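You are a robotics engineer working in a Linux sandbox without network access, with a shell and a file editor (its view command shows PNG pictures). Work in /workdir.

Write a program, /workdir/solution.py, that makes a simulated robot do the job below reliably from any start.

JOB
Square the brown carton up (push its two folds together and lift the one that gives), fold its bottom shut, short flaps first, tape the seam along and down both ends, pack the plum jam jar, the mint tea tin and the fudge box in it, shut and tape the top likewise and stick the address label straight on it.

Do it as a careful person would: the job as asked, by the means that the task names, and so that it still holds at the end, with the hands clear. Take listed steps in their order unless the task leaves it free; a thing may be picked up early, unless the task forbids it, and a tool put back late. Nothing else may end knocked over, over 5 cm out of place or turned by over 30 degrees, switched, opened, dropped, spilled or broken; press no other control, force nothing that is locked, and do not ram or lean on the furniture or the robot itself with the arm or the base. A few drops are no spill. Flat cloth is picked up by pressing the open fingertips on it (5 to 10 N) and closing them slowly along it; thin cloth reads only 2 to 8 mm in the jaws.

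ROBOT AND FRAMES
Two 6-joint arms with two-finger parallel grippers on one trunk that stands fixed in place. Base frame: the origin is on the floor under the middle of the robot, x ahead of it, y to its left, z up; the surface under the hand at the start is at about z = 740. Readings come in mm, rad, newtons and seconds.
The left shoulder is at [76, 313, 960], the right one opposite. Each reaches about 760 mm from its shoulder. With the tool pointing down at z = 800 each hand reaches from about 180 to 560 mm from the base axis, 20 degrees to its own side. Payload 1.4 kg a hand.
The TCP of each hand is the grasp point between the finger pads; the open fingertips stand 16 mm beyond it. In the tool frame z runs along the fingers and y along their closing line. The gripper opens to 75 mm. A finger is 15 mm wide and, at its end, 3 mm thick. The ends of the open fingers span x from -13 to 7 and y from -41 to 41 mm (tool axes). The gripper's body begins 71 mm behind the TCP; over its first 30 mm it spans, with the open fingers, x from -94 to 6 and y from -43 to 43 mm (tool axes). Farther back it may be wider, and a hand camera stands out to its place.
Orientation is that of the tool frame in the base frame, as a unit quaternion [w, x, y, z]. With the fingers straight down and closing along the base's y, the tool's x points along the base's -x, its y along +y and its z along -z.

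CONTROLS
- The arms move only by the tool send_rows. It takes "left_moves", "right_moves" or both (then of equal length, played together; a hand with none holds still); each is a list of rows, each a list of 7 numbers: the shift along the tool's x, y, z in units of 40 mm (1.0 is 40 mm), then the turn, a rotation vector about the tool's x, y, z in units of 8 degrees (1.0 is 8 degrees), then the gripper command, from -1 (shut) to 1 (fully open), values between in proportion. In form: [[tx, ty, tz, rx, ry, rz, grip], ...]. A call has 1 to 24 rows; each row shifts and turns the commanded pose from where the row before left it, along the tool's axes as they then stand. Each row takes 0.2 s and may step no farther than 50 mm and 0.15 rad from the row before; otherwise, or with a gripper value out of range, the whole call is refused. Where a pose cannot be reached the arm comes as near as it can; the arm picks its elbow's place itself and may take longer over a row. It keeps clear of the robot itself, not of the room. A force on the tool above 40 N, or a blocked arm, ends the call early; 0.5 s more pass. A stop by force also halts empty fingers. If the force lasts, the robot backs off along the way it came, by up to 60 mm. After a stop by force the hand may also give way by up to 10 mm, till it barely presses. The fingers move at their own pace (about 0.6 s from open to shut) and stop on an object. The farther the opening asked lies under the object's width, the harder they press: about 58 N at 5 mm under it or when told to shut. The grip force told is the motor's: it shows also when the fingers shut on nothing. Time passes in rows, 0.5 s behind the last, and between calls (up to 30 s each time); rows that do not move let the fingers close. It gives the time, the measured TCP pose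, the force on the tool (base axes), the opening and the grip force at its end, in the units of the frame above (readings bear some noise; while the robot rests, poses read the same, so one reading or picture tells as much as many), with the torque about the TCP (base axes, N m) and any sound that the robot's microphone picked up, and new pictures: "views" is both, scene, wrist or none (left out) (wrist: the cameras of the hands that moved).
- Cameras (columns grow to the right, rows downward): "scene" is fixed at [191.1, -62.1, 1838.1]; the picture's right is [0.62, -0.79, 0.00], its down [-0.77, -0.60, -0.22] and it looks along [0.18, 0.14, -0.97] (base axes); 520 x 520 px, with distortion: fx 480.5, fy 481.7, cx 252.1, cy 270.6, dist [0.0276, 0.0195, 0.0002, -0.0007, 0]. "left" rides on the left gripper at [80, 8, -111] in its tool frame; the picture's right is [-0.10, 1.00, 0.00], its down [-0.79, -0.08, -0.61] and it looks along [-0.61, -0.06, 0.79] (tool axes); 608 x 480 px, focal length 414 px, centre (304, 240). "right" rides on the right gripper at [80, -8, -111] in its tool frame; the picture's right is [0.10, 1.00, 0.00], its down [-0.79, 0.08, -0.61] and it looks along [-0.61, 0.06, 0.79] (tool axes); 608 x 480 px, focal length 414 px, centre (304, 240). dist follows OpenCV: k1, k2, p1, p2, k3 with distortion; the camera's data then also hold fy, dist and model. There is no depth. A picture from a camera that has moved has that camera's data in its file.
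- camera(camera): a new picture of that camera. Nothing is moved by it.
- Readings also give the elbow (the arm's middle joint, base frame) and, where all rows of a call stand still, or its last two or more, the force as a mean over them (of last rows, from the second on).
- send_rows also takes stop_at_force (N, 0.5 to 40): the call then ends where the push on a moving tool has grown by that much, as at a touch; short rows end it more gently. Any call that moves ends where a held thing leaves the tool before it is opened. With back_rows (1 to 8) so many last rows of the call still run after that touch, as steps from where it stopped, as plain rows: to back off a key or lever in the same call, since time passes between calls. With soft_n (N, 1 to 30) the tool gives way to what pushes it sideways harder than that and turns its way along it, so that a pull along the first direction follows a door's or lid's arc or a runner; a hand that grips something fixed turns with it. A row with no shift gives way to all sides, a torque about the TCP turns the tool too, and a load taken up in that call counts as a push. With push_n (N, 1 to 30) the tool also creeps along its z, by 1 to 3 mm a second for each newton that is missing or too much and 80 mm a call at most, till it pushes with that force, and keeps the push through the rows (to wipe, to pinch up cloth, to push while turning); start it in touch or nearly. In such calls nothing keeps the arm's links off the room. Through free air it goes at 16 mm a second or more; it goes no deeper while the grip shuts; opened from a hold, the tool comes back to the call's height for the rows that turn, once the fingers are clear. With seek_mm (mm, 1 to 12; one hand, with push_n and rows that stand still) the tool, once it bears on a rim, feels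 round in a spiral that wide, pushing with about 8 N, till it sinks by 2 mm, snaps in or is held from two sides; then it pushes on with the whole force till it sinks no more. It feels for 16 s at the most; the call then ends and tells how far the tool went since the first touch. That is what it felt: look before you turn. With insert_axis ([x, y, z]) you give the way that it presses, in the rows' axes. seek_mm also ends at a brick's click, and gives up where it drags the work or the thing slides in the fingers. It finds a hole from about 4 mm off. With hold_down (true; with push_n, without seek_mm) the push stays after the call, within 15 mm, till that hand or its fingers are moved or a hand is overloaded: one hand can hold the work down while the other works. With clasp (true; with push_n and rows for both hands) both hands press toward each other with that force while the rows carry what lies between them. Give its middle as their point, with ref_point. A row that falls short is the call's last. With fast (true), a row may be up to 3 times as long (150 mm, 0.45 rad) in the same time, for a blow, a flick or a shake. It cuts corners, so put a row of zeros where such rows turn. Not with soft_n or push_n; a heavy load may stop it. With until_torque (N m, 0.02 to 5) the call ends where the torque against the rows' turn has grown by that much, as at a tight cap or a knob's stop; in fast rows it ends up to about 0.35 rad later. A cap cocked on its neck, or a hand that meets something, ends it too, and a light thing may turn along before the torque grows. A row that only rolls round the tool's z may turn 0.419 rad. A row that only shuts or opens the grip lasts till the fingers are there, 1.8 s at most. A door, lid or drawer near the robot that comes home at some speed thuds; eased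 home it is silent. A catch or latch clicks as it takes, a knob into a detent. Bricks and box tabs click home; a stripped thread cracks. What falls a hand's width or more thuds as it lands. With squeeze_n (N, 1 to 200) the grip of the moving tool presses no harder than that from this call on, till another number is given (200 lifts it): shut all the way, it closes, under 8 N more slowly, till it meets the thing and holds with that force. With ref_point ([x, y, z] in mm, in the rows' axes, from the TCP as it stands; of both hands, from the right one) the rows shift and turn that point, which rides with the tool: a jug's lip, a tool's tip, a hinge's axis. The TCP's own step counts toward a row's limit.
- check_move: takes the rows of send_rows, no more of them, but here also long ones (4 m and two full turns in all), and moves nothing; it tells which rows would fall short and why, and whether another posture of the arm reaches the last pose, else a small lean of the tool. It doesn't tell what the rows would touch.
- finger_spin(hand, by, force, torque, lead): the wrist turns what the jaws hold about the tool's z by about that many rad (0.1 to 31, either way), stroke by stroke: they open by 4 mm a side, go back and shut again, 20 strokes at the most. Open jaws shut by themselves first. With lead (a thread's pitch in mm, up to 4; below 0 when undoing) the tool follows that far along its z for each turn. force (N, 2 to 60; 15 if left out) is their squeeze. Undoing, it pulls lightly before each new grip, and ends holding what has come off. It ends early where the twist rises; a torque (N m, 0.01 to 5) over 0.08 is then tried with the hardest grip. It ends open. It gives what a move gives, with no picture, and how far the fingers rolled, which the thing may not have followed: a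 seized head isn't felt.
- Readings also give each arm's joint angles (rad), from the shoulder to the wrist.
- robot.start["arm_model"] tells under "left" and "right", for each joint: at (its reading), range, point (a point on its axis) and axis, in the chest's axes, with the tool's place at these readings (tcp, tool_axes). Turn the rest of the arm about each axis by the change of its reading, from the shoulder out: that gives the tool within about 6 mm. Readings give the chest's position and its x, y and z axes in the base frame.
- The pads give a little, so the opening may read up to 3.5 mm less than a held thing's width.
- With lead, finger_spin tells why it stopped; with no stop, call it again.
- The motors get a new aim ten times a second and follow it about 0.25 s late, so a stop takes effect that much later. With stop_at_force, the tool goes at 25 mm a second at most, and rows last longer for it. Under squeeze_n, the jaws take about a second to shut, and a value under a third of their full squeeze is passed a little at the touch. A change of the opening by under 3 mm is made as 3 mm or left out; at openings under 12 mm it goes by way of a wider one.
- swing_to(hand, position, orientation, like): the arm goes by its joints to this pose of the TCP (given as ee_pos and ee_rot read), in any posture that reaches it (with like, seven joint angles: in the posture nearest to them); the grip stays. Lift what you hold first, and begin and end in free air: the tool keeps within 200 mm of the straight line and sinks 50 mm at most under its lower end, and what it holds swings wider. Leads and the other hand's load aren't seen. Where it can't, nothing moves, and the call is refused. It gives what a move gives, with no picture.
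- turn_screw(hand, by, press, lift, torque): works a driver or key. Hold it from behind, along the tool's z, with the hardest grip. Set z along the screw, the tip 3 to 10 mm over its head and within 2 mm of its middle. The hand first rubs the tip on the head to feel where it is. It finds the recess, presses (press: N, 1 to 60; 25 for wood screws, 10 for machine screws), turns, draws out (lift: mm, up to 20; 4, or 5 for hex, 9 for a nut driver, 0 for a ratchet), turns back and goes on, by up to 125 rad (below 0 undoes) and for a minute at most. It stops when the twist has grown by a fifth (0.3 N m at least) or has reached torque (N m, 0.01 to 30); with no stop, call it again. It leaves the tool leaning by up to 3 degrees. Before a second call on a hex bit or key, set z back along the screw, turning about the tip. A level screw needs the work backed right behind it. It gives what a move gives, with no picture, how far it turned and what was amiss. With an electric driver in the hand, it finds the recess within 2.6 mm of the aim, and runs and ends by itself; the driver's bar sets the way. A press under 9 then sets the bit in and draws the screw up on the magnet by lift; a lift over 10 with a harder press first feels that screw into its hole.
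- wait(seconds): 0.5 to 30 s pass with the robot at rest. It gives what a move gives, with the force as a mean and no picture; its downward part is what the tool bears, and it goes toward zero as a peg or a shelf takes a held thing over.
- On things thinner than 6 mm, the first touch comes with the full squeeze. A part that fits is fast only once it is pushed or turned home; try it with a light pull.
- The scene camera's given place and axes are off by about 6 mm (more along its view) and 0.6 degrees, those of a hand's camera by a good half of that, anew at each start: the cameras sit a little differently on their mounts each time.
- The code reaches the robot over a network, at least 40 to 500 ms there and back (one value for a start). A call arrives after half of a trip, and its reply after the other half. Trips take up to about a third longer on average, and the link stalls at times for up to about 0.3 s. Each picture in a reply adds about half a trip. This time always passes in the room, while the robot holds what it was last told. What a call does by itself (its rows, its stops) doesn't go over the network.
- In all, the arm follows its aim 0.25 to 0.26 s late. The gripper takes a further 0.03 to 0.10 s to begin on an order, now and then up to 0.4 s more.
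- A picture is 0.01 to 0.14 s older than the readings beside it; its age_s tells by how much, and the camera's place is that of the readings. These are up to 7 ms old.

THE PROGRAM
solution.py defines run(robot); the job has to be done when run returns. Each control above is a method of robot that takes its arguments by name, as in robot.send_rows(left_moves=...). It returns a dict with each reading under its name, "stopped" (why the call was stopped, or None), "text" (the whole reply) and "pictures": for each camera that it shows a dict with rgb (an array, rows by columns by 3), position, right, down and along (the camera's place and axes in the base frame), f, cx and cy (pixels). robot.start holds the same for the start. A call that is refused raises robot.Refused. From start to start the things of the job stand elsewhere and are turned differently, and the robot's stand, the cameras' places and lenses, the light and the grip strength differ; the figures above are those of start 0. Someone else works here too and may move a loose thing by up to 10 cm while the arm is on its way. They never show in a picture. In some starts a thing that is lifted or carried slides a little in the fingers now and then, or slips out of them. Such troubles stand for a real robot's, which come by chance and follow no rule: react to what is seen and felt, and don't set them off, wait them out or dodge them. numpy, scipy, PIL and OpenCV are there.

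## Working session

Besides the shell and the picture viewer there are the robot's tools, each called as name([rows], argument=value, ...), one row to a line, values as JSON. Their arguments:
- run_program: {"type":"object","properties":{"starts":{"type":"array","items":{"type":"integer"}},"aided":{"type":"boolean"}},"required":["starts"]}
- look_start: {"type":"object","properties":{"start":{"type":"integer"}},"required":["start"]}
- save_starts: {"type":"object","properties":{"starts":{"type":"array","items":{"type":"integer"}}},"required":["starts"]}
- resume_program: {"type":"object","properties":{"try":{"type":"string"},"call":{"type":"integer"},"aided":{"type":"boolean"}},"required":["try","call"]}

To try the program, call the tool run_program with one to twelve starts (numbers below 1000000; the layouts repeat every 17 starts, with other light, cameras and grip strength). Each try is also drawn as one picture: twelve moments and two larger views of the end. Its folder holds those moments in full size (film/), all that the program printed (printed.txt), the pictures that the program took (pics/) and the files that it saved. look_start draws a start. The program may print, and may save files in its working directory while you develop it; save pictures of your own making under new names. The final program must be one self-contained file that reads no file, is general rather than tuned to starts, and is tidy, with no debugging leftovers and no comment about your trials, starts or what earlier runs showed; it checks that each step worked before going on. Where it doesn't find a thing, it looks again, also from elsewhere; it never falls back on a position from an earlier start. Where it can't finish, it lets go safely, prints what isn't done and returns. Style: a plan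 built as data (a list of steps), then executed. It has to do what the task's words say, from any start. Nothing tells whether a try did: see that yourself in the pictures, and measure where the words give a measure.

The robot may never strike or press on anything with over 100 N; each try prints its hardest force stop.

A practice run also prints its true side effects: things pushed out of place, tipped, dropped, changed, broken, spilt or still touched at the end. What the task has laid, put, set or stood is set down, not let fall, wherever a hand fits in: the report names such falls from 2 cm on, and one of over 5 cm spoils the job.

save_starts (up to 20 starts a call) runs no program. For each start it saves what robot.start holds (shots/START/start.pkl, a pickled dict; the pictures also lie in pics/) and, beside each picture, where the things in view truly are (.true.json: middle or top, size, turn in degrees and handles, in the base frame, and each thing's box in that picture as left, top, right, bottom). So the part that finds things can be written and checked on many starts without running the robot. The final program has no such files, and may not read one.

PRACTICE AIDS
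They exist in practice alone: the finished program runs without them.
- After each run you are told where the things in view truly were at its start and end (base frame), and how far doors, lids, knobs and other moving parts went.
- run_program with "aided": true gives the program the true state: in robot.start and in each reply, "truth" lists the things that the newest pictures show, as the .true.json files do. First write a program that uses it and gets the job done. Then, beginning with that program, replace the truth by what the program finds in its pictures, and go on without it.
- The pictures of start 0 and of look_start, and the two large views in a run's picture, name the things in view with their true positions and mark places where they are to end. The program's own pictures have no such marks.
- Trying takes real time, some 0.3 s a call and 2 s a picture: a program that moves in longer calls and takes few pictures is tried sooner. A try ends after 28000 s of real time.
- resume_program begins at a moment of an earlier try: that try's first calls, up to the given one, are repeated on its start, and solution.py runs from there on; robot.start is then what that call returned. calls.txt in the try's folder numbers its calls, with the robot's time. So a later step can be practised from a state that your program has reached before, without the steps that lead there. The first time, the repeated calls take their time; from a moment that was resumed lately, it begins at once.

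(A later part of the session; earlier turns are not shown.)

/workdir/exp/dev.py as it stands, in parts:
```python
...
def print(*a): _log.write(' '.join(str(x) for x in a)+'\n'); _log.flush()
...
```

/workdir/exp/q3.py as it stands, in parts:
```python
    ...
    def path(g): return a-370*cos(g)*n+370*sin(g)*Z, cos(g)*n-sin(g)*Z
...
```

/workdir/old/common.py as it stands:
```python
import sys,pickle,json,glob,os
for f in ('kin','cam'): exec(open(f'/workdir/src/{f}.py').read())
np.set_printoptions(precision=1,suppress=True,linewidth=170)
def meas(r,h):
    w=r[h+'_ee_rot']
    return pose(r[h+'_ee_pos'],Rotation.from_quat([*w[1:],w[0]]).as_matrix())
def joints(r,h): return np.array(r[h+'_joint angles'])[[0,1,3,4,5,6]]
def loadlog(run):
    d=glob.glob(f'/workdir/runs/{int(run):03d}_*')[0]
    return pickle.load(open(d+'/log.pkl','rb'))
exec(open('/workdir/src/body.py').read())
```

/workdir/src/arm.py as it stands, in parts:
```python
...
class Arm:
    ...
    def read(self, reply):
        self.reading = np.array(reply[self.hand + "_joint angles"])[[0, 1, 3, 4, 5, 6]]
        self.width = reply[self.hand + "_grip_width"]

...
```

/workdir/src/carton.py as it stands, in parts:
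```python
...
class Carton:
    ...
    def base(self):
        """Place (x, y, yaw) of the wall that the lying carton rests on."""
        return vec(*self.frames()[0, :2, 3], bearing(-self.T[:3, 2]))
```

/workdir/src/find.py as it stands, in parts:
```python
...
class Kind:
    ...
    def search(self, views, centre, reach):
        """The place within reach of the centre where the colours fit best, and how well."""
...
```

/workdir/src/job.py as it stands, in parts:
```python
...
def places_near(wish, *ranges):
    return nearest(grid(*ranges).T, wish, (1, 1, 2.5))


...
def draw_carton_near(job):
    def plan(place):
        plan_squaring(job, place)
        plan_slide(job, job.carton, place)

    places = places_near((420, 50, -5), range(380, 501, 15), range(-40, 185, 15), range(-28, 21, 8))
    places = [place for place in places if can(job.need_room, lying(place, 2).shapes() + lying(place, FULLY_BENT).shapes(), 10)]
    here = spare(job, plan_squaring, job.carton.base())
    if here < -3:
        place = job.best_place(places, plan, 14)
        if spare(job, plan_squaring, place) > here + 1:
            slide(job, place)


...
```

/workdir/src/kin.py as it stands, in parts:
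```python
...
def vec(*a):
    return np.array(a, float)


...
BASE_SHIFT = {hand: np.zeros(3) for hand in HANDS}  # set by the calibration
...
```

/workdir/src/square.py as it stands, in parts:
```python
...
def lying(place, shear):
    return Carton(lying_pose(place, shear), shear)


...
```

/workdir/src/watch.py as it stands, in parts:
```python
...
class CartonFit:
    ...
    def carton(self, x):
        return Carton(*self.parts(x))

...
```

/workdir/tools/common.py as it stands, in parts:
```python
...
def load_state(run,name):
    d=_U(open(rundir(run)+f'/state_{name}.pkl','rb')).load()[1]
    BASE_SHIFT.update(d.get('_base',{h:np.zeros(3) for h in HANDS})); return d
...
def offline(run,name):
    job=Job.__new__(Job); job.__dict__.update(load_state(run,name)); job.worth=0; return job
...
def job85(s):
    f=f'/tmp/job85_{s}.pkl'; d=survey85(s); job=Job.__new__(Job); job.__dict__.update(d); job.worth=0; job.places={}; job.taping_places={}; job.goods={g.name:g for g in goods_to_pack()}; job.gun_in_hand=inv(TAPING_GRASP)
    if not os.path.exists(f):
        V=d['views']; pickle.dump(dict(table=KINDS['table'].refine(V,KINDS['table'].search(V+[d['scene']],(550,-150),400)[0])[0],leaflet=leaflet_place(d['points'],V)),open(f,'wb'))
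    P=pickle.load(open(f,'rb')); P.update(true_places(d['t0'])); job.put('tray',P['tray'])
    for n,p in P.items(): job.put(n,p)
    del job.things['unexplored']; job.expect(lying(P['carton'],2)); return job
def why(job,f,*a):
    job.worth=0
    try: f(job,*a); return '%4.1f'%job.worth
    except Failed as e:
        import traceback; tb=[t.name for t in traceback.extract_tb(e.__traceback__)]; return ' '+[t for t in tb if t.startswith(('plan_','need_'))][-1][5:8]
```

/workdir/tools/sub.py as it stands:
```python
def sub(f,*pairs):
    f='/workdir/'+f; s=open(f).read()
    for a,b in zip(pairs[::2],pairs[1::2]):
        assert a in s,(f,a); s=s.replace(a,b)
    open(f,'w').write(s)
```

```bash
cd /workdir; cat src/gun.py src/tape.py src/pack.py
```

```text
# ---------------------------------------------------------------- the tape gun

# The gun's frame: origin in the handle's middle, x towards the roll, y to its upper side, z up as it lies.
ROLL, ROLLER = vec(130, 25, 0), vec(235, -34, 0)
GUN_LEVEL = TABLE + 29
GUN_WEIGHT, GUN_MIDDLE = 4.0, vec(110, 0, -5)
GUN_BALLS = np.array([(x, 0, 0, 14) for x in range(-48, 60, 20)]
                     + [(*(ROLL + p), 15) for z in (-14, 14) for p in circle(40, z, 10)]
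                     + [(*(ROLLER + (x, y, z)), 12) for x, y in ((0, 0), (-10, 14), (-37, 8), (-65, 10)) for z in (-17, 17)])
TAPING_GRASP = pose((38, 0, -6), down(0, 10, 180))
GUN_AS_TAKEN = inv(TAPING_GRASP) @ pose((5, 0, 4.5))  # the pads draw the handle in a little


def lying_gun(place):
    return flat(*place, GUN_LEVEL)


def pick_and_place(starts, ends, lift):
    """Hand poses for moving a thing: before the grasp, at it, lifted, over the goal, at it, and withdrawn."""
    return np.stack([starts @ pose(-60 * Z), starts, shifted(starts, lift * Z), shifted(ends, lift * Z), ends,
                     ends @ pose(-60 * Z)], -3)


def plan_gun_shift(job, start, goal):
    A, B = lying_gun(start), lying_gun(goal)
    way = np.vstack([placed(blend(A, B, s), GUN_BALLS) for s in np.linspace(0.25, 1, 4)])
    if clearance(way, job.shapes(("gun", "table"))) < 12:
        raise Failed("no room for the tape gun")
    job.need_table(*apply(B, [ROLL + 30 * X, ROLL - 50 * Y, ROLL - 50 * X, ROLLER]))
    lean, tilt = grid(range(-20, 51, 10), (0, 3, 6))
    spots = np.outer(np.minimum(1.2 * lean - 2, 22), X) - 4 * Z  # upright fingers have to keep farther from the roll
    grasps = pose(spots, rx(tilt) @ down(0, lean))
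    return job.best("right", pick_and_place(A @ grasps, B @ grasps, 14), 55, np.maximum(20 - lean, 0) / 40 + tilt / 6,
                    but=("gun", "arm"), touching=("table",))


def plan_gun_grasp(job, place):
    T = lying_gun(place) @ TAPING_GRASP
    return job.best("right", np.array([[T @ pose(-60 * Z), T, shifted(T, 110 * Z)]]), 55, but=("gun", "arm"), touching=("table",))


def gun_spot(job, home):
    """A place near the gun's own where it can be taken the other way round, as taping needs."""
    dx, dy, yaw = grid(range(-60, 141, 20), range(-120, 61, 20), range(20, 91, 10))
    spots = home + np.c_[dx, dy, yaw]
    grasps = lying_gun(spots.T) @ TAPING_GRASP
    cost = norm((spots - home) * (1, 1, 2)) / 400 - np.minimum(margin(ik("right", grasps)), 0.3) / 0.15
    return job.best_place(spots[np.argsort(cost)][:300], lambda spot: (plan_gun_grasp(job, spot), plan_gun_shift(job, home, spot)), 6)


def take_handle(job, above, T):
    job.ease(right=T)
    job.grasp("right", 15, 27, "gun", above)
    job.arms["right"].weight = GUN_WEIGHT, apply(inv(T) @ lying_gun(job.places["gun"]), GUN_MIDDLE)


def leave_handle(job, T, place):
    job.move(step=8, hold=1, right=T)
    job.release("right", 55, T @ pose(-60 * Z))
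    job.put("gun", place)


def shift_gun(job, goal):
    path = approach(job, "right", "gun", 55, lambda: plan_gun_shift(job, job.places["gun"], goal))
    take_handle(job, *path[:2])
    job.move(step=12, turn=5, right=path[2:4])
    leave_handle(job, path[4], goal)


def put_gun_back(job):
    places = nearest(job.gun_home + grid((0, 12, 22), (0, -12, -22), (0,)).T, job.gun_home)
    find(job, "gun")
    if not gun_is_home(job):
        shift_gun(job, job.best_place(places, lambda place: plan_gun_shift(job, job.places["gun"], place), 3))


def gun_is_home(job):
    off = inv(lying_gun(job.gun_home)) @ lying_gun(job.places["gun"])
    return abs(bearing(off[:, 0])) < 15 and max(norm(apply(off, p) - p) for p in (0 * X, GUN_MIDDLE)) < 38


def take_gun(job):
    find(job, "gun")
    if not can(plan_gun_grasp, job, job.places["gun"]):
        shift_gun(job, gun_spot(job, job.places["gun"]))
    path = approach(job, "right", "gun", 55, lambda: plan_gun_grasp(job, job.places["gun"]))
    take_handle(job, *path[:2])
    job.gun_in_hand = GUN_AS_TAKEN
    job.arms["right"].load = placed(job.gun_in_hand, GUN_BALLS)
    job.move(step=15, hold=1, right=path[2])
    job.arms["right"].weigh()


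def put_gun_down(job):
    T = lying_gun(job.places["gun"]) @ pose(4.5 * Z) @ inv(job.gun_in_hand)
    job.travel("right", shifted(T, 70 * Z))
    job.ease(right=shifted(T, 12 * Z))
    leave_handle(job, T, job.places["gun"])


def gun_at(seam, x, z, steep):
    """The gun with its roller at x along the seam and z over it, and its handle raised by steep."""
    R = ry(-np.asarray(steep, float)) @ np.column_stack([-X, Z, Y])
    return seam @ pose(np.stack(np.broadcast_arrays(x, 0, z), -1) - R @ ROLLER, R)

# ---------------------------------------------------------------- taping

# The roller's way: along the seam, over it, the handle's slope, and the push along the seam and upward.
# It goes round the corners through the air, where under pressure the soft arm would throw it off;
# the strip breaks if more than 30 mm round a corner are left out.
UP_FIRST_END = np.array([(-151, -44, 78, 0, 0), (-136, -44, 78, 0, 0), (-128, -43, 78, 6.7, 0), (-128, -14, 78, 6.7, 0.7),
                         (-136, -10, 78, 0.3, 0.5)])
ONTO_TOP = np.array([(-138, 15, 78, 0, 0.5), (-108, 15, 78, 0.7, 0.3), (-106, 11, 78, 1, 0), (-104, 11, 78, 1.2, -6.2),
                     (-64, 11, 78, 1, -6.2)])
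ALONG_TOP = np.array([(5, 11, 60, 0.8, -6), (70, 12, 42, 0.8, -6)])
OFF_TOP = np.array([(86, 12, 34, 0.8, -5), (107, 12, 34, 0.6, -3), (108, 14, 34, 0.5, 0), (135, 16, 34, 0.5, 0),
                    (135, -11, 34, 0, -0.7), (122, -11, 34, 0, -0.7)])
DOWN_LAST_END = np.array([(122, -13, 34, -5.6, -1.2), (122, -46, 34, -5.6, -1.8)])
PRESSED_ROLLER = 10.0
CUT = np.array([(122, -49, 46, -5.6, -1.5), (122, -51, 60, -5.6, -1.5), (125, -51, 60, 0, -0.5), (145, -48, 60, 0, 0)])


def seam_of(carton):
    """The frame on the shut flaps whose x runs along the seam, the way the tape is drawn: towards the robot."""
    T = carton.T @ pose((HALF_DEPTH[0] + BOARD) * Z)
    return T if T[:2, 0] @ (T[:2, 3] - arm_base("right")[:2] * (1, 0.5)) < 0 else T @ turned(rz(180))


def gun_way(job, seam, keys):
    """The right hand's poses for a stretch of the roller's way, and the aims that give its push."""
    poses = gun_at(seam, *keys.T[:3]) @ inv(job.gun_in_hand)
    pushes = keys[:, 3:] @ seam[:3, (0, 2)].T
    return poses, loaded("right", poses, pushes, apply(job.gun_in_hand, ROLLER))


def gun_bulk(job, seam, *stretches):
    poses = np.vstack(gun_way(job, seam, np.vstack(stretches)))
    return body("right", ik("right", poses), 22, placed(job.gun_in_hand, GUN_BALLS)).reshape(-1, 4)


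def plan_hold_shut(job, carton):
    """The left hand's way down onto both long flaps, a fingertip on each."""
    seam = seam_of(carton)
    along, lean, tilt, side = grid(range(30, 81, 10), range(-40, 61, 10), (-8, 0, 8), (0, 180))
    R = seam[:3, :3] @ rx(tilt) @ ry(lean) @ rz(side) @ FINGERS_DOWN
    paths = shifted(touch_at(apply(seam, along[:, None] * X), Z, R)[:, None], np.outer((110, 62, 0), Z))
    cost = abs(tilt) / 16 + np.maximum(give("left", paths[:, 2], Z) - 4, 0) / 3 + along / 150
    return job.best("left", paths, 66, cost, want=25, other=gun_bulk(job, seam, UP_FIRST_END[:3:2], ONTO_TOP[::4]), but=("carton",))


def plan_steadying(job, carton):
    """The left hand's way down onto the taped top, behind the gun."""
    seam = seam_of(carton)
    along, n = grid(range(-80, 21, 20), np.flatnonzero(LEAN <= 60))
    R = ATTITUDES[n.astype(int)]
    paths = shifted(touch_at(apply(seam, along[:, None] * X), Z, R)[:, None], np.outer((45, 0), Z))
    cost = np.maximum(give("left", paths[:, 1], Z) - 5, 0) / 2 + along / 300 + 0.3
    return job.best("left", paths, 0, cost, want=25, also=[folded(carton, {0: 90, 2: 90}).shapes()] * 2, but=("carton",),
                    other=gun_bulk(job, seam, ALONG_TOP[1:], OFF_TOP[3:4], DOWN_LAST_END[1:], CUT[1:2]))


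def plan_gun_run(job, carton):
    poses, aims = gun_way(job, seam_of(carton), np.vstack([UP_FIRST_END, ONTO_TOP, ALONG_TOP, OFF_TOP, DOWN_LAST_END, CUT]))
    job.best("right", poses[None], 22, want=25, but=("arm", "carton", "gun"), load=placed(job.gun_in_hand, GUN_BALLS))
    job.best("right", aims[None], 22, but=("arm", *job.things), want=1e-3, load=NOTHING)


def plan_taping(job, carton):
    plan_gun_run(job, carton)
    return plan_hold_shut(job, carton), plan_steadying(job, carton)


def tape_seam(job):
    """Run the gun up one end, along the seam and down the other end, while the left hand holds the carton."""
    seam, job.strip_laid = seam_of(job.carton), False
    start = gun_way(job, seam, UP_FIRST_END)[0][0]
    job.travel("right", shifted(start, -30 * seam[:3, 0]))
    job.ease(right=shifted(start, -12 * seam[:3, 0]))
    job.arms["right"].weigh()
    see_gun_in_hand(job)
    hold, steady = plan_taping(job, job.carton)

    def roll(keys, higher=0.0):
        job.sounds = []
        job.move(step=7, turn=4, hold=1, right=gun_way(job, shifted(seam, higher * Z), keys)[1])
        return job.sounds[:]

    def brace(T, push):
        job.move(step=6, left=loaded("left", T, push * seam[:3, 0] - 13 * Z))

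    job.travel("left", hold[0], 72)
    job.ease(left=hold[1])
    job.move(step=7, hold=1, opening=30, ramp=True, left=loaded("left", hold[2], -12 * Z))
    job.ease(right=gun_way(job, seam, UP_FIRST_END)[0][0])
    held = job.arms["left"].pose
    brace(held, -3)
    sounds = [roll(UP_FIRST_END)]
    brace(held, 0)
    sounds.append(roll(ONTO_TOP))
    job.move(step=10, left=shifted(held, 50 * Z))
    job.expect(folded(job.carton, {0: 90, 2: 90}))
    job.park("left")
    sounds.append(roll(ALONG_TOP))
    higher = np.clip(apply(inv(seam) @ job.arms["right"].pose @ job.gun_in_hand, ROLLER)[2] - PRESSED_ROLLER, -8, 8)
    job.travel("left", steady[0], 0)
    job.move(step=8, left=steady[1])
    brace(steady[1], 1.5)
    sounds.append(roll(np.vstack([OFF_TOP, DOWN_LAST_END[:1]]), higher))
    sounds.append(roll(DOWN_LAST_END[1:], higher))
    roll(CUT, higher)
    job.move(step=10, left=[loaded("left", steady[1], -3 * Z), steady[0]])
    if any("snap" in heard for heard in sounds) or not all("rip" in sounds[k] for k in (0, 2, 4)):
        raise Failed("the strip did not run in one piece")
    job.strip_laid = True

# ---------------------------------------------------------------- packing

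FUDGE, JAR, TIN = "fudge box", "plum jam jar", "mint tea tin"
FLOOR = TABLE + 8
# Ways down into the carton: the height over the floor, how far ahead of the spot, and how far tipped back.
# The hand barely fits, and its camera has to pass the near flap's edge with room to spare.
LENGTHWISE_IN = np.array([(205, 24, 15), (130, 24, 15), (95, 21, 13), (62, 10, 6), (35, 2, 0), (0, 0, 0)])
INTO_CORNER = np.array([(205, -12, 0), (150, -12, 0), (100, -8, 0), (55, 0, 0), (25, 0, 0), (0, 0, 0)])


class Goods:
    """A thing to pack; its frame is in the middle of its foot. Its spot leaves the near flap room to swing in."""

    def __init__(self, name, size, squeeze, weight, spot, way, grips):
        self.name, self.size, self.squeeze, self.weight = name, vec(*size), squeeze, weight
        self.spot, self.way, self.round = vec(*spot), way, size[0] == size[1]
        self.grasps = [pose((along, 0, size[2] - depth), down(0, lean)) @ pose(-TOE) for lean, along, depth in grips]
        self.opening, self.taken_at, self.grasp, self.packed = size[1] + 19, None, None, False

    def in_place(self, carton):
        return carton.T @ pose((*self.spot, FLOOR - carton.T[2, 3]))

    def shape(self, T):
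        return (Cylinder if self.round else Box)(T @ pose(self.size[2] / 2 * Z), self.size)

    def balls(self):
        x, y, height = self.size / 2 - 8
        rim = circle(y, 0, 8) if self.round else grid(np.linspace(-x, x, 4), (-y, y), (0,)).T
        return np.c_[np.vstack([rim, rim + (2 * height + 8) * Z]), np.full(2 * len(rim), 8)]


def goods_to_pack():
    slanting = [(lean, 0, 24) for lean in range(45, 61, 5)]
    return [Goods(FUDGE, (100, 45, 40), 22, 1.6, (3, 0), LENGTHWISE_IN, ((15, 20, 28), (20, 28, 28), (24, 34, 28))),
            Goods(JAR, (54, 54, 68), 35, 2.4, (81, 44), INTO_CORNER, slanting),
            Goods(TIN, (51, 51, 70), 22, 1.2, (82, -40), INTO_CORNER, slanting)]


def picking(grasps):
    """Hand poses before a grasp, at it and with the thing lifted."""
    return np.stack([shifted(grasps @ pose(-25 * Z), 35 * Z), grasps, shifted(grasps, 40 * Z)], -3)


def plan_pick(job, hand, goods, F, grasp):
    heading, = grid(range(0, 360, 10) if goods.round else (0, 180))
    paths = picking(F @ turned(rz(heading)) @ grasp)
    return job.best(hand, paths, goods.opening, want=20, but=("arm", goods.name), touching=("table", "tray"))


def plan_put_in(job, hand, goods, carton, grasp):
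    """The hand's way down into the carton, leaning away from the wall that the spot is next to."""
    heights, ahead, tipped = goods.way.T
    aside = np.sign(goods.spot[1])
    yaw, tilt = grid(range(0, 17, 4), range(4, 15, 2)) * abs(aside)
    spots = np.c_[goods.spot[0] + ahead, goods.spot[1] * np.interp(heights, (55, 150), (1, 0.85)), heights + FLOOR - carton.T[2, 3]]
    spots = spots + np.outer(sin(tilt), goods.size[1] / 2 * Z)[:, None]
    paths = carton.T @ pose(spots, (rz(aside * yaw) @ rx(aside * tilt))[:, None] @ ry(-tipped)) @ grasp
    inside = [Box(b.T, 2 * b.half - (0, 4, 0)) for b in carton.shapes()] + [g.shape(g.in_place(carton)) for g in job.goods.values() if g.packed]
    return job.best(hand, paths, goods.size[1] + 7, tilt / 20 + yaw / 80, want=9, but=("arm", "carton", goods.name),
                    avoid=[inside] * len(heights), load=NOTHING)


def plan_packing(job, goods, F):
    """A hand and a grasp with which the goods can be picked up from F and go into the carton."""
    def plan(hand, grasp):
        plan_pick(job, hand, goods, F, grasp)
        plan_put_in(job, hand, goods, job.carton, grasp)
        return hand, grasp

    return job.best_of(plan, itertools.product(HANDS, goods.grasps))


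def plan_moving(job, hand, goods, F, goal):
    """The way to move the goods over the table with whatever grasp the hand can make; they roll into line as it shuts."""
    if clearance(placed(goal, goods.balls()), job.shapes(("table", goods.name))) < 12:
        raise Failed(f"no room for the {goods.name}")
    job.need_table(*apply(goal, rectangle(*goods.size[:2])))
    headings, rolls, spots = (range(0, 360, 30), (0,), (0,)) if goods.round else ((0, 180), range(-16, 17, 4), (-20, 0, 20))
    lean, heading, flip, roll, along = grid(range(-50, 61, 10), headings, headings, rolls, spots)
    at = turned(rz(heading)) @ pose(np.outer(along, X) + (goods.size[2] - 22) * Z)
    hold = turned(down(0, lean)) @ pose(-TOE)
    paths = np.hstack([picking(F @ at @ turned(rx(roll)) @ hold), picking(goal @ turned(rz(flip)) @ at @ hold)[:, ::-1]])
    return job.best(hand, paths, goods.opening, abs(lean) / 100 + abs(roll) / 16 + abs(along) / 60, want=20,
                    but=("arm", goods.name), touching=("table", "tray"))


def pick_up(job, hand, goods, plan):
    arm = job.arms[hand]
    job.park(OTHER[hand])
    path = approach(job, hand, goods.name, goods.opening, plan)
    job.ease(**{hand: path[1]})
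    job.grasp(hand, goods.size[1] - 6, goods.size[1] + 9, goods.name, path[0], goods.squeeze)
    F = job.frame(goods.name)
    heading = bearing(path[1, :3, 1]) - 90 - bearing(F[:, 0])
    F = F @ turned(rz(heading if goods.round else 180 * round(heading / 180)))
    goods.taken_at, goods.grasp = F, inv(F) @ path[1]
    arm.load, arm.weight = placed(inv(goods.grasp), goods.balls()), (goods.weight, apply(inv(goods.grasp), goods.size[2] / 2 * Z))
    job.move(step=12, hold=1, **{hand: path[2]})
    return path


def plan_setting_ready(job, goods):
    """A hand, and a place on the table to which it can move the goods and from which they can be packed."""
    def plan(hand, place):
        plan_moving(job, hand, goods, job.frame(goods.name), flat(*place, TABLE))
        plan_packing(job, goods, flat(*place, TABLE))
        return hand, place

    options = []
    for hand in HANDS:
        spots = grid(range(300, 561, 25), -SIDE[hand] * np.arange(100, 451, 25), (0,) if goods.round else range(-60, 61, 20)).T
        frames = flat(*spots.T, TABLE)
        free = clearance(placed(frames, goods.balls()), job.shapes(("table", goods.name)), 100.0)
        ease = np.minimum(margin(ik(hand, frames @ goods.grasps[0])), 0.4) + free / 150
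        if can(plan_moving, job, hand, goods, job.frame(goods.name), frames[ease.argmax()]):
            options += [(hand, spot) for spot in spots[np.argsort(-ease)][:60]]
    return job.best_of(plan, options, 4)


def set_down(job, hand, goods, path, place):
    job.travel(hand, path[0])
    job.ease(**{hand: shifted(path[1], 8 * Z)})
    job.move(step=6, hold=1, **{hand: shifted(path[1], -3 * Z)})
    job.put(goods.name, place)
    job.release(hand, goods.opening, path[2])


def set_back(job, hand, goods):
    set_down(job, hand, goods, picking(goods.taken_at @ goods.grasp)[::-1], job.places[goods.name])


def set_ready(job, goods):
    """Set the goods down where they can be taken as the carton needs it."""
    hand, place = plan_setting_ready(job, goods)
    path = pick_up(job, hand, goods, lambda: plan_moving(job, hand, goods, job.frame(goods.name), flat(*place, TABLE)))
    set_down(job, hand, goods, path[3:], place)


def put_in(job, hand, goods):
    arm = job.arms[hand]
    job.travel(hand, plan_put_in(job, hand, goods, job.carton, goods.grasp)[0])
    see_goods_in_hand(job, hand, goods)
    path = plan_put_in(job, hand, goods, job.carton, goods.grasp)
    job.ease(**{hand: path[1]})
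    for k, (T, slack) in enumerate(zip([*path[2:-1], shifted(path[-1], -5 * Z)], (10, 10, 10, 20))):
        job.move(step=8, hold=1, **{hand: T})
        if arm.pose[2, 3] - T[2, 3] > slack:
            job.move(step=12, **{hand: path[k + 1::-1]})
            raise Failed(f"the {goods.name} met something on its way into the carton")
    goods.packed = True
    job.release(hand, goods.size[1] + 7, *path[-2::-1])


def take_goods(job, goods):
    find(job, goods.name)
    if not can(plan_packing, job, goods, job.frame(goods.name)):
        for other in job.goods.values():
            if other is not goods and not other.packed and not can(plan_setting_ready, job, goods):
                set_ready(job, other)
        set_ready(job, goods)
        find(job, goods.name)
    hand, grasp = plan_packing(job, goods, job.frame(goods.name))
    pick_up(job, hand, goods, lambda: plan_pick(job, hand, goods, job.frame(goods.name), grasp))


def pack(job, name):
    if not job.holder(name):
        take_goods(job, job.goods[name])
    put_in(job, job.holder(name), job.goods[name])
```

```bash
cd /workdir; cat src/see.py src/label.py; sed -n 70,90p tools/common.py
```

```text
# ---------------------------------------------------------------- looking for things

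SURE = {"tray": 0.17, "feeder": 0.6, "gun": 0.38, "carton": 0.48, FUDGE: 0.3, JAR: 0.38, TIN: 0.4}  # least fit of the colours
MOVED = 140.0
TABLE_SPOTS = [(-230, -400), (-280, 40), (-100, 330), (-120, -250), (-300, -300), (-80, -500), (-50, 100), (80, 400), (-230, 270)]


def locate(job, name, views, centre, reach):
    """Note the thing's place if the pictures show it."""
    place, fit = KINDS[name].search(views, centre, reach)
    if fit > SURE[name]:
        job.put(name, KINDS[name].refine([v for v in views if v.hand], place, job.level(place))[0])
    return fit > SURE[name]


def look_for(job, name):
    """Go over the table with the hands' cameras till the thing shows."""
    views = [job.look("scene")]
    for spot in apply(job.frame("table"), np.c_[TABLE_SPOTS, np.zeros(len(TABLE_SPOTS))]):
        hand = HANDS[int(spot[1] < 0)]
        with contextlib.suppress(Failed):
            job.park(OTHER[hand])
            views.append(job.look_at(hand, spot, 370, dip=65))
            if locate(job, name, views, job.places["table"], 620):
                return
    raise Failed(f"the {name} is not to be found")


def find(job, name):
    """Look afresh at a thing, from two sides."""
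    hand = HANDS[int(job.places[name][1] < 0)]
    job.park(OTHER[hand])
    low, high = KINDS[name].edges.min((0, 1)), KINDS[name].edges.max((0, 1))
    target = apply(job.frame(name), (low + high) / 2)
    yaw, size = bearing(target - arm_base(hand)), norm(high - low)
    views = [job.look_at(hand, target - size / 8 * rz(yaw + turn) @ X, 270 + size / 3, yaw + turn, 62) for turn in (-30, 30)]
    if not locate(job, name, views + [job.look("scene")], job.places[name], MOVED):
        look_for(job, name)


def approach(job, hand, name, opening, plan):
    """Go to the start of the planned way to a thing; gives the way once the thing is seen to be where it leads."""
    path = plan()
    for _ in range(3):
        job.travel(hand, path[0], opening)
        before = job.frame(name)
        if not see_near(job, hand, name):
            find(job, name)
        elif gap(before, job.frame(name))[0] < 8:
            return job.frame(name) @ inv(before) @ path
        path = plan()
    raise Failed(f"the {name} does not stay in its place")


def see_near(job, hand, name):
    place, fit = KINDS[name].refine([job.look(hand)], job.places[name], job.level(job.places[name]), 3)
    if fit > 0.25:
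        job.put(name, place)
    return fit > 0.25


def scene_error(job, view):
    """How the scene's camera truly sits, from the things that the hands' cameras have placed."""
    edges = np.vstack([apply(job.frame(name), KINDS[name].edges) for name in job.places])

    def error(x):
        return pose(view.T[:3, 3] + x[..., :3], from_rotvec(x[..., 3:])) @ pose(-view.T[:3, 3])

    covers = job.shapes(("table", "label", "gun"))
    return error(fit_outline([view], lambda x: carried(inv(error(x)), edges), np.zeros(6), vec(5, 5, 7, 0.6, 0.6, 0.6), lambda x: covers, 20)[0])


def find_things(job):
    hands = [v for v in job.views if v.hand]
    job.put("table", KINDS["table"].refine(hands, KINDS["table"].search(job.views, (550, -150), 400)[0])[0])
    job.put("leaflet", leaflet_place(job.points, hands))
    names = ("tray", "feeder", "gun", "carton", FUDGE, JAR, TIN)
    for name in [n for n in names if not locate(job, n, job.views, job.places["table"], 620)]:
        look_for(job, name)
    del job.things["unexplored"]
    job.scene_error = scene_error(job, job.views.pop())
    job.gun_home = job.places["gun"]
    job.seen = lying(job.places["carton"], 2)
    job.expect(job.seen)
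    see_carton(job)

# ---------------------------------------------------------------- the address label

# The label's frame: origin in the middle of the edge that overhangs the feeder, x along the label.
LABEL, LABEL_LEVEL, LABEL_ASIDE = vec(114, 76), TABLE + 75, 24.0
LABEL_PINCH, LABEL_DROOP = 15.0, 12.0
LABEL_BALLS = np.array([(x, 0, z, 14) for x in (-28, 22) for z in (35, 65, 100)], float)


def plan_peeling(job, side):
    dip = np.arange(25.0, 56, 5)
    spots = np.array([(-35, 0, 24), (LABEL_PINCH, 0, 3), (LABEL_PINCH, 0, 40), (LABEL_PINCH + 10, 0, 125)])
    paths = flat(*job.places["feeder"], LABEL_LEVEL) @ tip_at(spots, down(0, 90 - dip, side)[:, None])
    return job.best("right", paths, 34, abs(dip - 30) / 25, but=("arm", "label"), touching=("feeder",))


def plan_laying(job, carton, side):
    """The label's far edge touches first and sticks; then the fingers swing down round it."""
    def plan(aside):
        far = seam_of(carton) @ flat(-LABEL[0] / 2, aside, 180)
        dip = np.arange(30.0, 46, 5)
        slopes = np.outer(dip + LABEL_DROOP, (1, 1, 0.7, 0.45, 0.25, 0.12, 0.12, 0.12))
        spots = (LABEL[0] - LABEL_PINCH) * np.stack([-cos(slopes), 0 * slopes, sin(slopes)], -1)
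        spots += [45 * Z, 8 * Z, *np.zeros((4, 3)), (-22, 0, 3), (-50, 0, 25)]
        paths = far @ tip_at(spots, down(0, 90 - dip, side)[:, None])
        return far, job.best("right", paths, 10, abs(dip - 35) / 30, want=8, but=("arm", "label"), touching=("carton",), load=NOTHING)

    return job.best_of(plan, zip((LABEL_ASIDE, -LABEL_ASIDE)))


def peel_label(job):
    def plan(side):
        plan_laying(job, job.carton, side)
        plan_peeling(job, side)
        return side

    find(job, "feeder")
    side = job.best_of(plan, zip((90, -90)))
    path = approach(job, "right", "feeder", 34, lambda: plan_peeling(job, side))
    job.ease(right=path[1])
    job.grasp("right", -1, 3, "label", path[0])
    job.move(step=8, hold=1, right=path[2:])
    job.arms["right"].load, job.label_side = LABEL_BALLS, side


def lay_label(job):
    far, path = plan_laying(job, job.carton, job.label_side)
    job.travel("right", path[0])
    job.ease(right=path[1])
    job.move(step=6, hold=1, right=path[2:6])
    job.release("right", 10, *path[6:])
    job.label = far @ pose(-LABEL[0] * X)


def press_label(job):
    """Dab the label down from end to end; rubbing would drag the carton along."""
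    def plan(hand):
        yaw, lean = grid(range(0, 360, 180), range(-50, 51, 10))
        spots = apply(job.label, np.outer(np.linspace(LABEL[0] - 9, 9, 6), X))
        R = job.label[:3, :3] @ ry(lean) @ rz(yaw) @ FINGERS_DOWN
        paths = touch_at(spots, Z, R[:, None])
        return hand, job.best(hand, paths, 40, give(hand, paths[:, 0], Z) / 10, but=("arm",), touching=("carton",))

    hand, dabs = job.best_of(plan, zip(HANDS))
    job.park(OTHER[hand])
    job.travel(hand, shifted(dabs[0], 40 * Z), 40)
    way = [P for T in dabs for P in (shifted(T, 14 * Z), T, *[loaded(hand, T, -7 * Z)] * 3, T, shifted(T, 14 * Z))]
    job.move(step=12, **{hand: way + [shifted(dabs[-1], 50 * Z)]})
    except Failed as e:
        import traceback; tb=[t.name for t in traceback.extract_tb(e.__traceback__)]; return ' '+[t for t in tb if t.startswith(('plan_','need_'))][-1][5:8]
```

```bash
cd /workdir; cat > /tmp/a.py <<'E'
exec(open('/workdir/tools/common.py').read())
import re
for d in sorted(glob.glob('runs/09[0-6]_*')):
    if not os.path.exists(d+'/trace.txt'): continue
    L=open(d+'/trace.txt').read().split('\n')
    for i,l in enumerate(L):
        if ' feel_down' in l and ' l [' in l and ' r [' in l and 'loosen' in L[i+1]:
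            g=lambda s:np.array([float(x) for x in re.search(r' l \[([^\]]*)\]',s)[1].split()])
            f=lambda s:np.array([float(x) for x in re.search(r' l \[[^\]]*\] F\[([^\]]*)\]',s)[1].split()])
            try:
                t=g(l); push=g(L[i+5]); pin=g(L[i+6])
                nxt=L[i+7].split()[1]
                print(d[5:],l.split()[0],'table',t,f(l)[2],'push',push-t,f(L[i+5]),'pin',pin-t,f(L[i+6]),nxt)
            except Exception as e: print(d,e)
E
python3 /tmp/a.py | cut -c1-170 | sed 's/  */ /g'
```

```text
091_start102 67 table [311.8 24.5 746. ] -8.7 push [15.2 -6.6 4.8] [-0.5 0.1 0.4] pin [12.7 -6.3 1.4] [ 1.4 -0.4 -11.8] loosen:1186
091_start103 65 table [302.9 82.4 745. ] -10.2 push [14. -3.3 5. ] [ 0.2 0.1 -0.2] pin [10.1 -5.1 1.8] [ 2.8 -0.1 -13.3] loosen:1186
091_start104 76 table [306.7 66. 743.4] -8.1 push [16.2 -3.2 5. ] [ 0.7 -0.3 -1. ] pin [13.9 -2.9 1.4] [ 1.8 -0.2 -12.2] loosen:1186
091_start105 55 table [335.1 66.1 744.4] -7.2 push [14.7 -6.5 5.6] [ 0.2 -0.3 -0.4] pin [12. -5. 1.8] [ 1.6 -0.6 -12. ] loosen:1186
091_start106 66 table [283. 139.8 744.4] -11.0 push [13. -5.7 6. ] [ 2.2 -0.6 -3.1] pin [ 5.7 1.9 -0.5] [ 1.6 -0.7 -11.5] loosen:1190
091_start106 85 table [289.7 138.4 744.4] -9.8 push [11.8 -3.8 4.1] [-0.5 -0.1 1.1] pin [12.1 -1.4 2.3] [ 0.9 -0.4 -12.3] loosen:1186
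091_start107 59 table [317.8 85.6 743.1] -4.3 push [15.7 0.3 6.1] [ 0.5 -0.1 -1.3] pin [14.7 1.3 3.1] [ 1.1 0.1 -11.4] loosen:1186
091_start110 67 table [301.9 79.5 745.9] -9.2 push [14.9 -1.6 4.8] [-0.4 0.2 0.6] pin [13.3 -2.2 1.8] [ 1. 0.4 -11.1] loosen:1186
091_start111 65 table [316. 125.8 743.9] -9.7 push [14. -2.6 4.9] [ 0.8 -0.1 -1.2] pin [12. -3.2 2.4] [ 2.3 -0.1 -13.2] loosen:1186
091_start112 54 table [312. 46.7 744.3] -5.3 push [15.2 -0.4 5.9] [ 0.2 -0.1 -0.2] pin [14.1 1. 2.7] [ 0.7 0.1 -10.3] loosen:1186
091_start114 66 table [311.5 79.7 744.1] -4.7 push [14.1 1. 6.2] [ 0.9 -0.4 -1.3] pin [12.4 2.8 1.7] [ 0.8 0.1 -10.6] loosen:1186
091_start116 80 table [290.7 111.7 743.2] -5.8 push [15.4 0.7 4.9] [ 0.4 -0.4 -0.5] pin [12.8 0. 1.2] [ 1.7 0.4 -11.9] loosen:1190
091_start116 98 table [294.3 112.1 743. ] -6.9 push [15.9 0.8 5.5] [-0.1 -0.3 0. ] pin [13.9 0. 1.7] [ 0.7 0.3 -9.8] loosen:1186
096_start119 77 table [336.7 11.8 745.3] -6.8 push [13.8 -5. 5.4] [-0.1 0.2 0.6] pin [11.3 -4.4 1.3] [ 0.7 0.1 -10.2] loosen:1214
096_start119 99 table [339.8 10.9 745.6] -7.6 push [13.5 -4.5 4.5] [ 0.2 -0.3 -0.5] pin [11.1 -4.2 1. ] [ 1.3 -0.3 -12. ] loosen:1214
096_start119 121 table [343.7 11. 745.4] -6.1 push [13.1 -4.9 4. ] [-0.1 -0.1 0.3] pin [10.7 -5.4 1.3] [ 1.8 -0.6 -12.4] loosen:1210
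096_start120 76 table [292.1 96.2 739. ] -2.9 push [17.6 -6. 5.7] [ 0.4 -0.3 -0.7] pin [10.5 -1.3 -1.2] [ 1. 0.2 -10.3] loosen:1214
096_start120 98 table [292.9 97.6 738.9] -3.9 push [19.4 -8. 6.5] [-0.5 0.3 1.2] pin [14.7 -7. 1. ] [ 0.8 0.7 -9.1] loosen:1214
runs/096_start120 'NoneType' object is not subscriptable
096_start120 140 table [289.8 97.7 738.8] -7.4 push [20.2 -9.6 6. ] [ 0.5 -0.3 -1. ] pin [13.3 -6.5 -1.2] [ 1.3 -0.1 -10.6] loosen:1214
096_start121 77 table [307.1 75.6 743.8] -6.3 push [14.1 -3.6 5. ] [ 0.2 -0.2 -0.4] pin [12.5 -2.7 1.7] [ 1.4 -0.3 -11.9] loosen:1210
096_start122 63 table [332.3 65.5 744. ] -7.4 push [14.4 -6.4 4.3] [ 0.2 -0.1 0.2] pin [13.4 -6. 1.3] [ 1.6 -0.7 -12.2] loosen:1210
096_start123 93 table [279.3 132.1 741.5] -5.4 push [13.6 -6.8 4.9] [ 0.3 -0. 0.4] pin [13.8 -3.2 2. ] [ 1.2 -2.4 -13.8] loosen:1210
096_start124 66 table [318.8 84.9 746. ] -5.8 push [13. 1.8 5.8] [ 0.3 0. -0.5] pin [11.8 2.8 2.1] [ 0.7 0.2 -10.6] loosen:1210
096_start125 63 table [296.9 175.7 744. ] -9.7 push [16.9 -2.8 6.6] [-0.4 -0.1 1. ] pin [12.4 -5.1 0.7] [ 1.9 0.6 -10.8] loosen:1214
096_start125 85 table [299.7 176.4 743.3] -5.5 push [15.3 -2.5 5.2] [-0.3 -0.2 1.1] pin [11.9 -5.1 1.6] [ 3.8 0.7 -13.9] loosen:1210
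096_start127 77 table [299.8 90.3 748.9] -15.9 push [13.8 -3.1 6.2] [ 1.1 -1.9 -2.4] pin [12.9 0.6 2.1] [ 1.5 -2.3 -13.1] loosen:1210
096_start128 77 table [308.8 145.2 744.1] -9.9 push [13.8 -3.6 5. ] [ 0.8 -0.4 -0.5] pin [11.3 -2.8 1.5] [ 1.6 -0.2 -12.3] loosen:1210
096_start133 77 table [272.6 149.4 742.2] -9.3 push [15.3 -3.9 4.7] [ 0. -0. 0.3] pin [13.6 -2.8 1.6] [ 1. -0.6 -12.6] loosen:1210
```

```bash
cd /workdir; cat > /tmp/a.py <<'E'
exec(open('/workdir/tools/common.py').read())
for d in sorted(glob.glob('runs/09[16]_*')):
    o=d[5:]; r=d[5:8]+'_'+d.split('start')[1]
    for s in '3','4','5','6':
        try:
            j=load_state(r,s); c=j['carton']; o+=f" | {c.base().round()} {c.shear:.0f}"
        except Exception as e: pass
    print(' '.join(o.replace('.','').split()))
E
python3 /tmp/a.py; tail -12 runs/096_start133/out.txt | cut -c1-160; cat runs/096_start125/report.txt 2>/dev/null | head; ls runs/096_start125 | head -30 | tr '\n' ' '
```

```text
091_start102 | [441 -25 -27] 2 | [447 -24 -26] 14 | [449 -19 -28] 53
091_start103 | [439 63 -15] 2 | [441 62 -15] 14 | [442 70 -16] 49
091_start104 | [445 52 -12] 2 | [450 53 -12] 15 | [450 58 -13] 53
091_start105 | [471 24 -23] 14 | [471 30 -24] 50 | [471 30 -24] 93
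091_start106 | [418 106 -19] 2 | [428 104 -20] 17 | [429 108 -22] 52 | [431 108 -21] 92
091_start107 | [458 102 1] 14 | [456 105 -1] 53 | [456 106 -0] 93
091_start109
091_start110 | [440 79 -6] 2 | [446 78 -6] 17 | [445 85 -7] 52
091_start111 | [453 110 -13] 2 | [458 115 -11] 17 | [458 125 -12] 50
091_start112 | [454 58 -2] 15 | [454 61 -3] 52 | [460 94 -17] 93
091_start114 | [447 95 1] 2 | [449 97 1] 14 | [447 104 -1] 52
091_start116 | [428 112 -6] 2 | [438 115 -6] 13 | [436 121 -7] 52
096_start119 | [467 -33 -25] 3 | [478 -33 -24] 26 | [477 -27 -24] 41 | [490 4 -27] 86
096_start120 | [429 61 -21] 4
096_start121 | [441 46 -19] 2 | [444 47 -18] 15 | [443 52 -19] 52 | [447 50 -20] 93
096_start122 | [469 22 -24] 14 | [470 28 -26] 51 | [471 27 -26] 93
096_start123 | [414 95 -21] 2 | [417 96 -21] 16 | [417 101 -21] 40 | [418 101 -21] 93
096_start124 | [457 101 0] 15 | [456 105 -1] 53 | [459 105 -1] 93
096_start125 | [439 178 -6] 14 | [439 185 -7] 45 | [455 185 -10] 93
096_start127 | [432 56 -21] 2 | [434 57 -21] 16 | [435 63 -23] 52 | [435 63 -23] 93
096_start128 | [443 114 -20] 2 | [448 120 -17] 15 | [449 126 -19] 52 | [452 122 -20] 94
096_start130
096_start132
096_start133 | [410 128 -14] 2 | [414 132 -13] 13 | [413 134 -15] 55
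== mark 3 call 71 t 146.4 real 318
-- 3 lift the fold that gives
     98 [397 61 760] y-90 sh13 [ 1 7 -3 -2] | err 4 0° sh0 fl[ 1 7 -3 -3]
== mark 4 call 98 t 203.9 real 381
-- 4 push the folds together
     124 [402 93 805] y-90 sh55 [ 1 0 -2 0]
== mark 5 call 124 t 262.8 real 451
-- 5 set the carton square
trouble as I set the carton square: no room or reach for the left hand
trouble as I set the carton square: no room or reach for the left hand
trouble as I set the carton square: no room or reach for the left hand
GAVE UP no room or reach for the left hand
calls.txt data film film.png log.pkl out.txt pics printed.txt solution.py state_1.pkl state_10.pkl state_11.pkl state_12.pkl state_14.pkl state_15.pkl state_16.pkl state_17.pkl state_2.pkl state_4.pkl state_5.pkl state_6.pkl state_7.pkl state_8.pkl state_9.pkl trace.txt 
```

```bash
cd /workdir; cat > /tmp/a.py <<'E'
exec(open('/workdir/tools/common.py').read())
job=offline('96_133','5')
print({k:v.round() for k,v in job.places.items()}, job.arms['left'].offset*57, BASE_SHIFT)
print(why(job,plan_setting,job.carton))
job.things={'table':job.things['table']}; job.table=np.float32([(150,-700),(1000,-700),(1000,700),(150,700)])
print(why(job,plan_setting,job.carton))
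for yaw in (-25,-12,0):
  print('yaw',yaw)
  for x in range(390,500,25):
    print(x,' | '.join(why(job,plan_setting,lying(vec(x,y,yaw),52)) for y in range(-30,200,35)))
E
time OMP_NUM_THREADS=1 python3 /tmp/a.py
```

```text
{'table': array([565., -36.,   0.]), 'leaflet': array([680.,  -9.,   6.]), 'tray': array([481., 417., -93.]), 'feeder': array([ 406., -276.,   14.]), 'gun': array([ 268., -455.,  -10.]), 'carton': array([316., 161.,  -9.]), 'fudge box': array([527., 416.,  88.]), 'plum jam jar': array([438., 366.,   0.]), 'mint tea tin': array([445., 471.,   0.])} [0.7 0.2 0.3 2.6 1.5 0.3] {'left': array([11. ,  0.2,  1.8]), 'right': array([-6.2, -4.6, 10.9])}
 set
 set
yaw -25
390  set |  set |  set |  set |  set | -3.1 | -2.8
415  set |  set | -3.1 |  set | -3.0 | -2.8 | -2.6
440 -2.8 | -2.9 | -2.8 | -3.1 | -3.0 | -2.8 | -2.7
465 -2.4 | -2.4 | -2.5 | -2.6 | -2.3 | -2.7 | -3.0
490 -1.2 | -1.3 | -1.7 | -1.9 | -2.1 | -2.3 |  ben
yaw -12
390  set |  set |  set |  set |  set |  set |  set
415  set |  set |  set |  set |  set | -3.5 |  set
440 -3.2 | -3.4 | -3.4 | -3.3 | -3.6 | -3.2 | -3.6
465 -2.3 | -2.6 | -2.6 | -2.6 | -2.7 | -2.8 | -3.3
490 -1.2 | -1.2 | -1.2 | -1.5 | -1.7 | -2.1 | -3.0
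yaw 0
390  set |  set |  set |  set |  set |  set |  set
415  set |  set |  set |  set |  set |  set |  set
440  set |  set | -2.5 | -2.5 |  set |  set |  set
465 -2.2 | -2.2 | -2.2 | -2.2 | -2.3 | -2.4 | -1.9
490 -1.2 | -1.2 | -1.3 | -1.4 | -1.5 | -1.5 | -1.9
real	0m17.231s
user	0m17.019s
sys	0m0.059s
```

```bash
cd /workdir; cat > /tmp/a.py <<'E'
exec(open('/workdir/tools/common.py').read())
job=offline('96_121','3')
job.things={'table':job.things['table']}; job.table=np.float32([(150,-700),(1000,-700),(1000,700),(150,700)])
for yaw in (-20,-5):
  print('yaw',yaw,'loosen push set stand')
  for x in range(440,545,25):
    print(x,' | '.join(''.join((why(job,plan_loosening,lying(p,2)),why(job,plan_pushing,lying(p,12)),why(job,plan_setting,lying(p,52)),why(job,plan_standing_up,lying(p,92),(430,50,-10)))) for y in range(-20,200,60) for p in [vec(x,y,yaw)]))
E
time OMP_NUM_THREADS=1 python3 /tmp/a.py
```

```text
yaw -20 loosen push set stand
440 -0.1-0.2-2.9-0.6 | -0.1-0.2-2.9-0.8 | -0.1-0.3-3.4-0.8 | -0.3-0.3-2.7-0.8
465 -0.1-0.3-2.2-0.6 | -0.1-0.3-2.7-0.8 | -0.1-0.3-2.6-0.8 | -0.1-0.3-2.6-0.8
490 -0.1-0.3-1.2-0.6 | -0.1-0.3-1.7-0.8 | -0.1-0.3-2.0-0.8 | -0.1-0.5-2.1-0.8
515 -0.1-0.4-1.2-0.6 | -0.1-0.4-1.2-0.8 | -0.1-0.4-1.7-0.8 | -0.1-0.6-1.9-0.8
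540 -0.1-0.4-1.2-0.6 | -0.1-0.4-1.3-0.8 | -0.1-0.6-1.6-0.8 | -0.1-0.7-2.0-0.8
yaw -5 loosen push set stand
440 -0.1-0.2 set-0.6 | -0.1-0.2-2.8-0.8 | -0.1-0.2 set-0.8 | -0.1-0.2-3.8-0.8
465 -0.1-0.2-2.3-0.6 | -0.1-0.2-2.3-0.7 | -0.1-0.2-2.4-0.6 | -0.1-0.3-2.4-0.7
490 -0.1-0.2-1.5-0.6 | -0.1-0.2-1.5-0.7 | -0.1-0.2-1.6-0.6 | -0.1-0.3-1.9-0.8
515 -0.1-0.2-1.2-0.6 | -0.1-0.2-1.4-0.7 | -0.1-0.3-1.5-0.6 | -0.1-0.5-1.7-0.8
540 -0.1-0.3-1.4-0.6 | -0.1-0.4-1.4-0.6 | -0.1-0.4-1.4-0.6 | -0.1-0.5-1.6-0.8
real	0m9.601s
user	0m9.404s
sys	0m0.129s
```

```bash
cd /workdir; python3 - <<'E'
exec(open('tools/sub.py').read())
sub('src/job.py','places = places_near((420, 50, -5), range(380, 501, 15), range(-40, 185, 15), range(-28, 21, 8))','places = places_near((490, 40, -12), range(380, 516, 15), range(-40, 185, 15), range(-36, 21, 8))')
E
cat > /tmp/a.py <<'E'
exec(open('/workdir/tools/common.py').read())
def slide(job,p): job.goal=p
for s in eval(sys.argv[1]):
    if s in (11,13): continue
    job=job85(s); t=time.time(); job.goal=job.carton.base(); b=job.goal
    try: draw_carton_near(job)
    except Failed as e: print(e)
    p=job.goal
    print(s,b.round(),p.round(),'leaf',job.places['leaflet'].round(),''.join((why(job,plan_slide,job.carton,p),why(job,plan_loosening,lying(p,2)),why(job,plan_pushing,lying(p,12)),why(job,plan_setting,lying(p+(7,9,0),52)),why(job,plan_standing_up,lying(p,92),(430,50,-10)))),'%.0fs'%(time.time()-t),flush=True)
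E
export OMP_NUM_THREADS=1; (python3 /tmp/a.py 'range(0,9)' > /tmp/1.txt 2>&1 &  python3 /tmp/a.py 'range(9,17)' > /tmp/2.txt 2>&1; wait); cat /tmp/1.txt /tmp/2.txt | sed 's/\. / /g; s/\.\]/]/g; s/  */ /g'
```

```text
0 [376 7 -7] [470 -40 -28] leaf [758 -67 -11] -0.1-0.1-1.2-2.2-0.9 8s
1 [375 33 11] [455 65 -20] leaf [ 711 -187 11] 0.0-0.2-0.5-3.5-0.8 6s
2 [463 69 20] [485 50 -12] leaf [800 -47 15] -0.2-0.4-0.3-1.6-0.6 6s
3 [466 23 -24] [466 23 -24] leaf [ 718 -161 2] 0.0-0.1-1.0-3.3-0.7 7s
Traceback (most recent call last):
 File "/tmp/a.py", line 5, in <module>
 job=job85(s); t=time.time(); job.goal=job.carton.base(); b=job.goal
 File "<string>", line 61, in job85
 File "<string>", line 44, in survey85
 File "<string>", line 17, in load_state
 File "<string>", line 11, in rundir
IndexError: list index out of range
9 [355 100 -0] [455 110 -20] leaf [702 -95 0] 0.0-1.1-0.4-3.2-0.8 7s
Traceback (most recent call last):
 File "/tmp/a.py", line 5, in <module>
 job=job85(s); t=time.time(); job.goal=job.carton.base(); b=job.goal
 File "<string>", line 61, in job85
 File "<string>", line 44, in survey85
 File "<string>", line 17, in load_state
 File "<string>", line 11, in rundir
IndexError: list index out of range
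```

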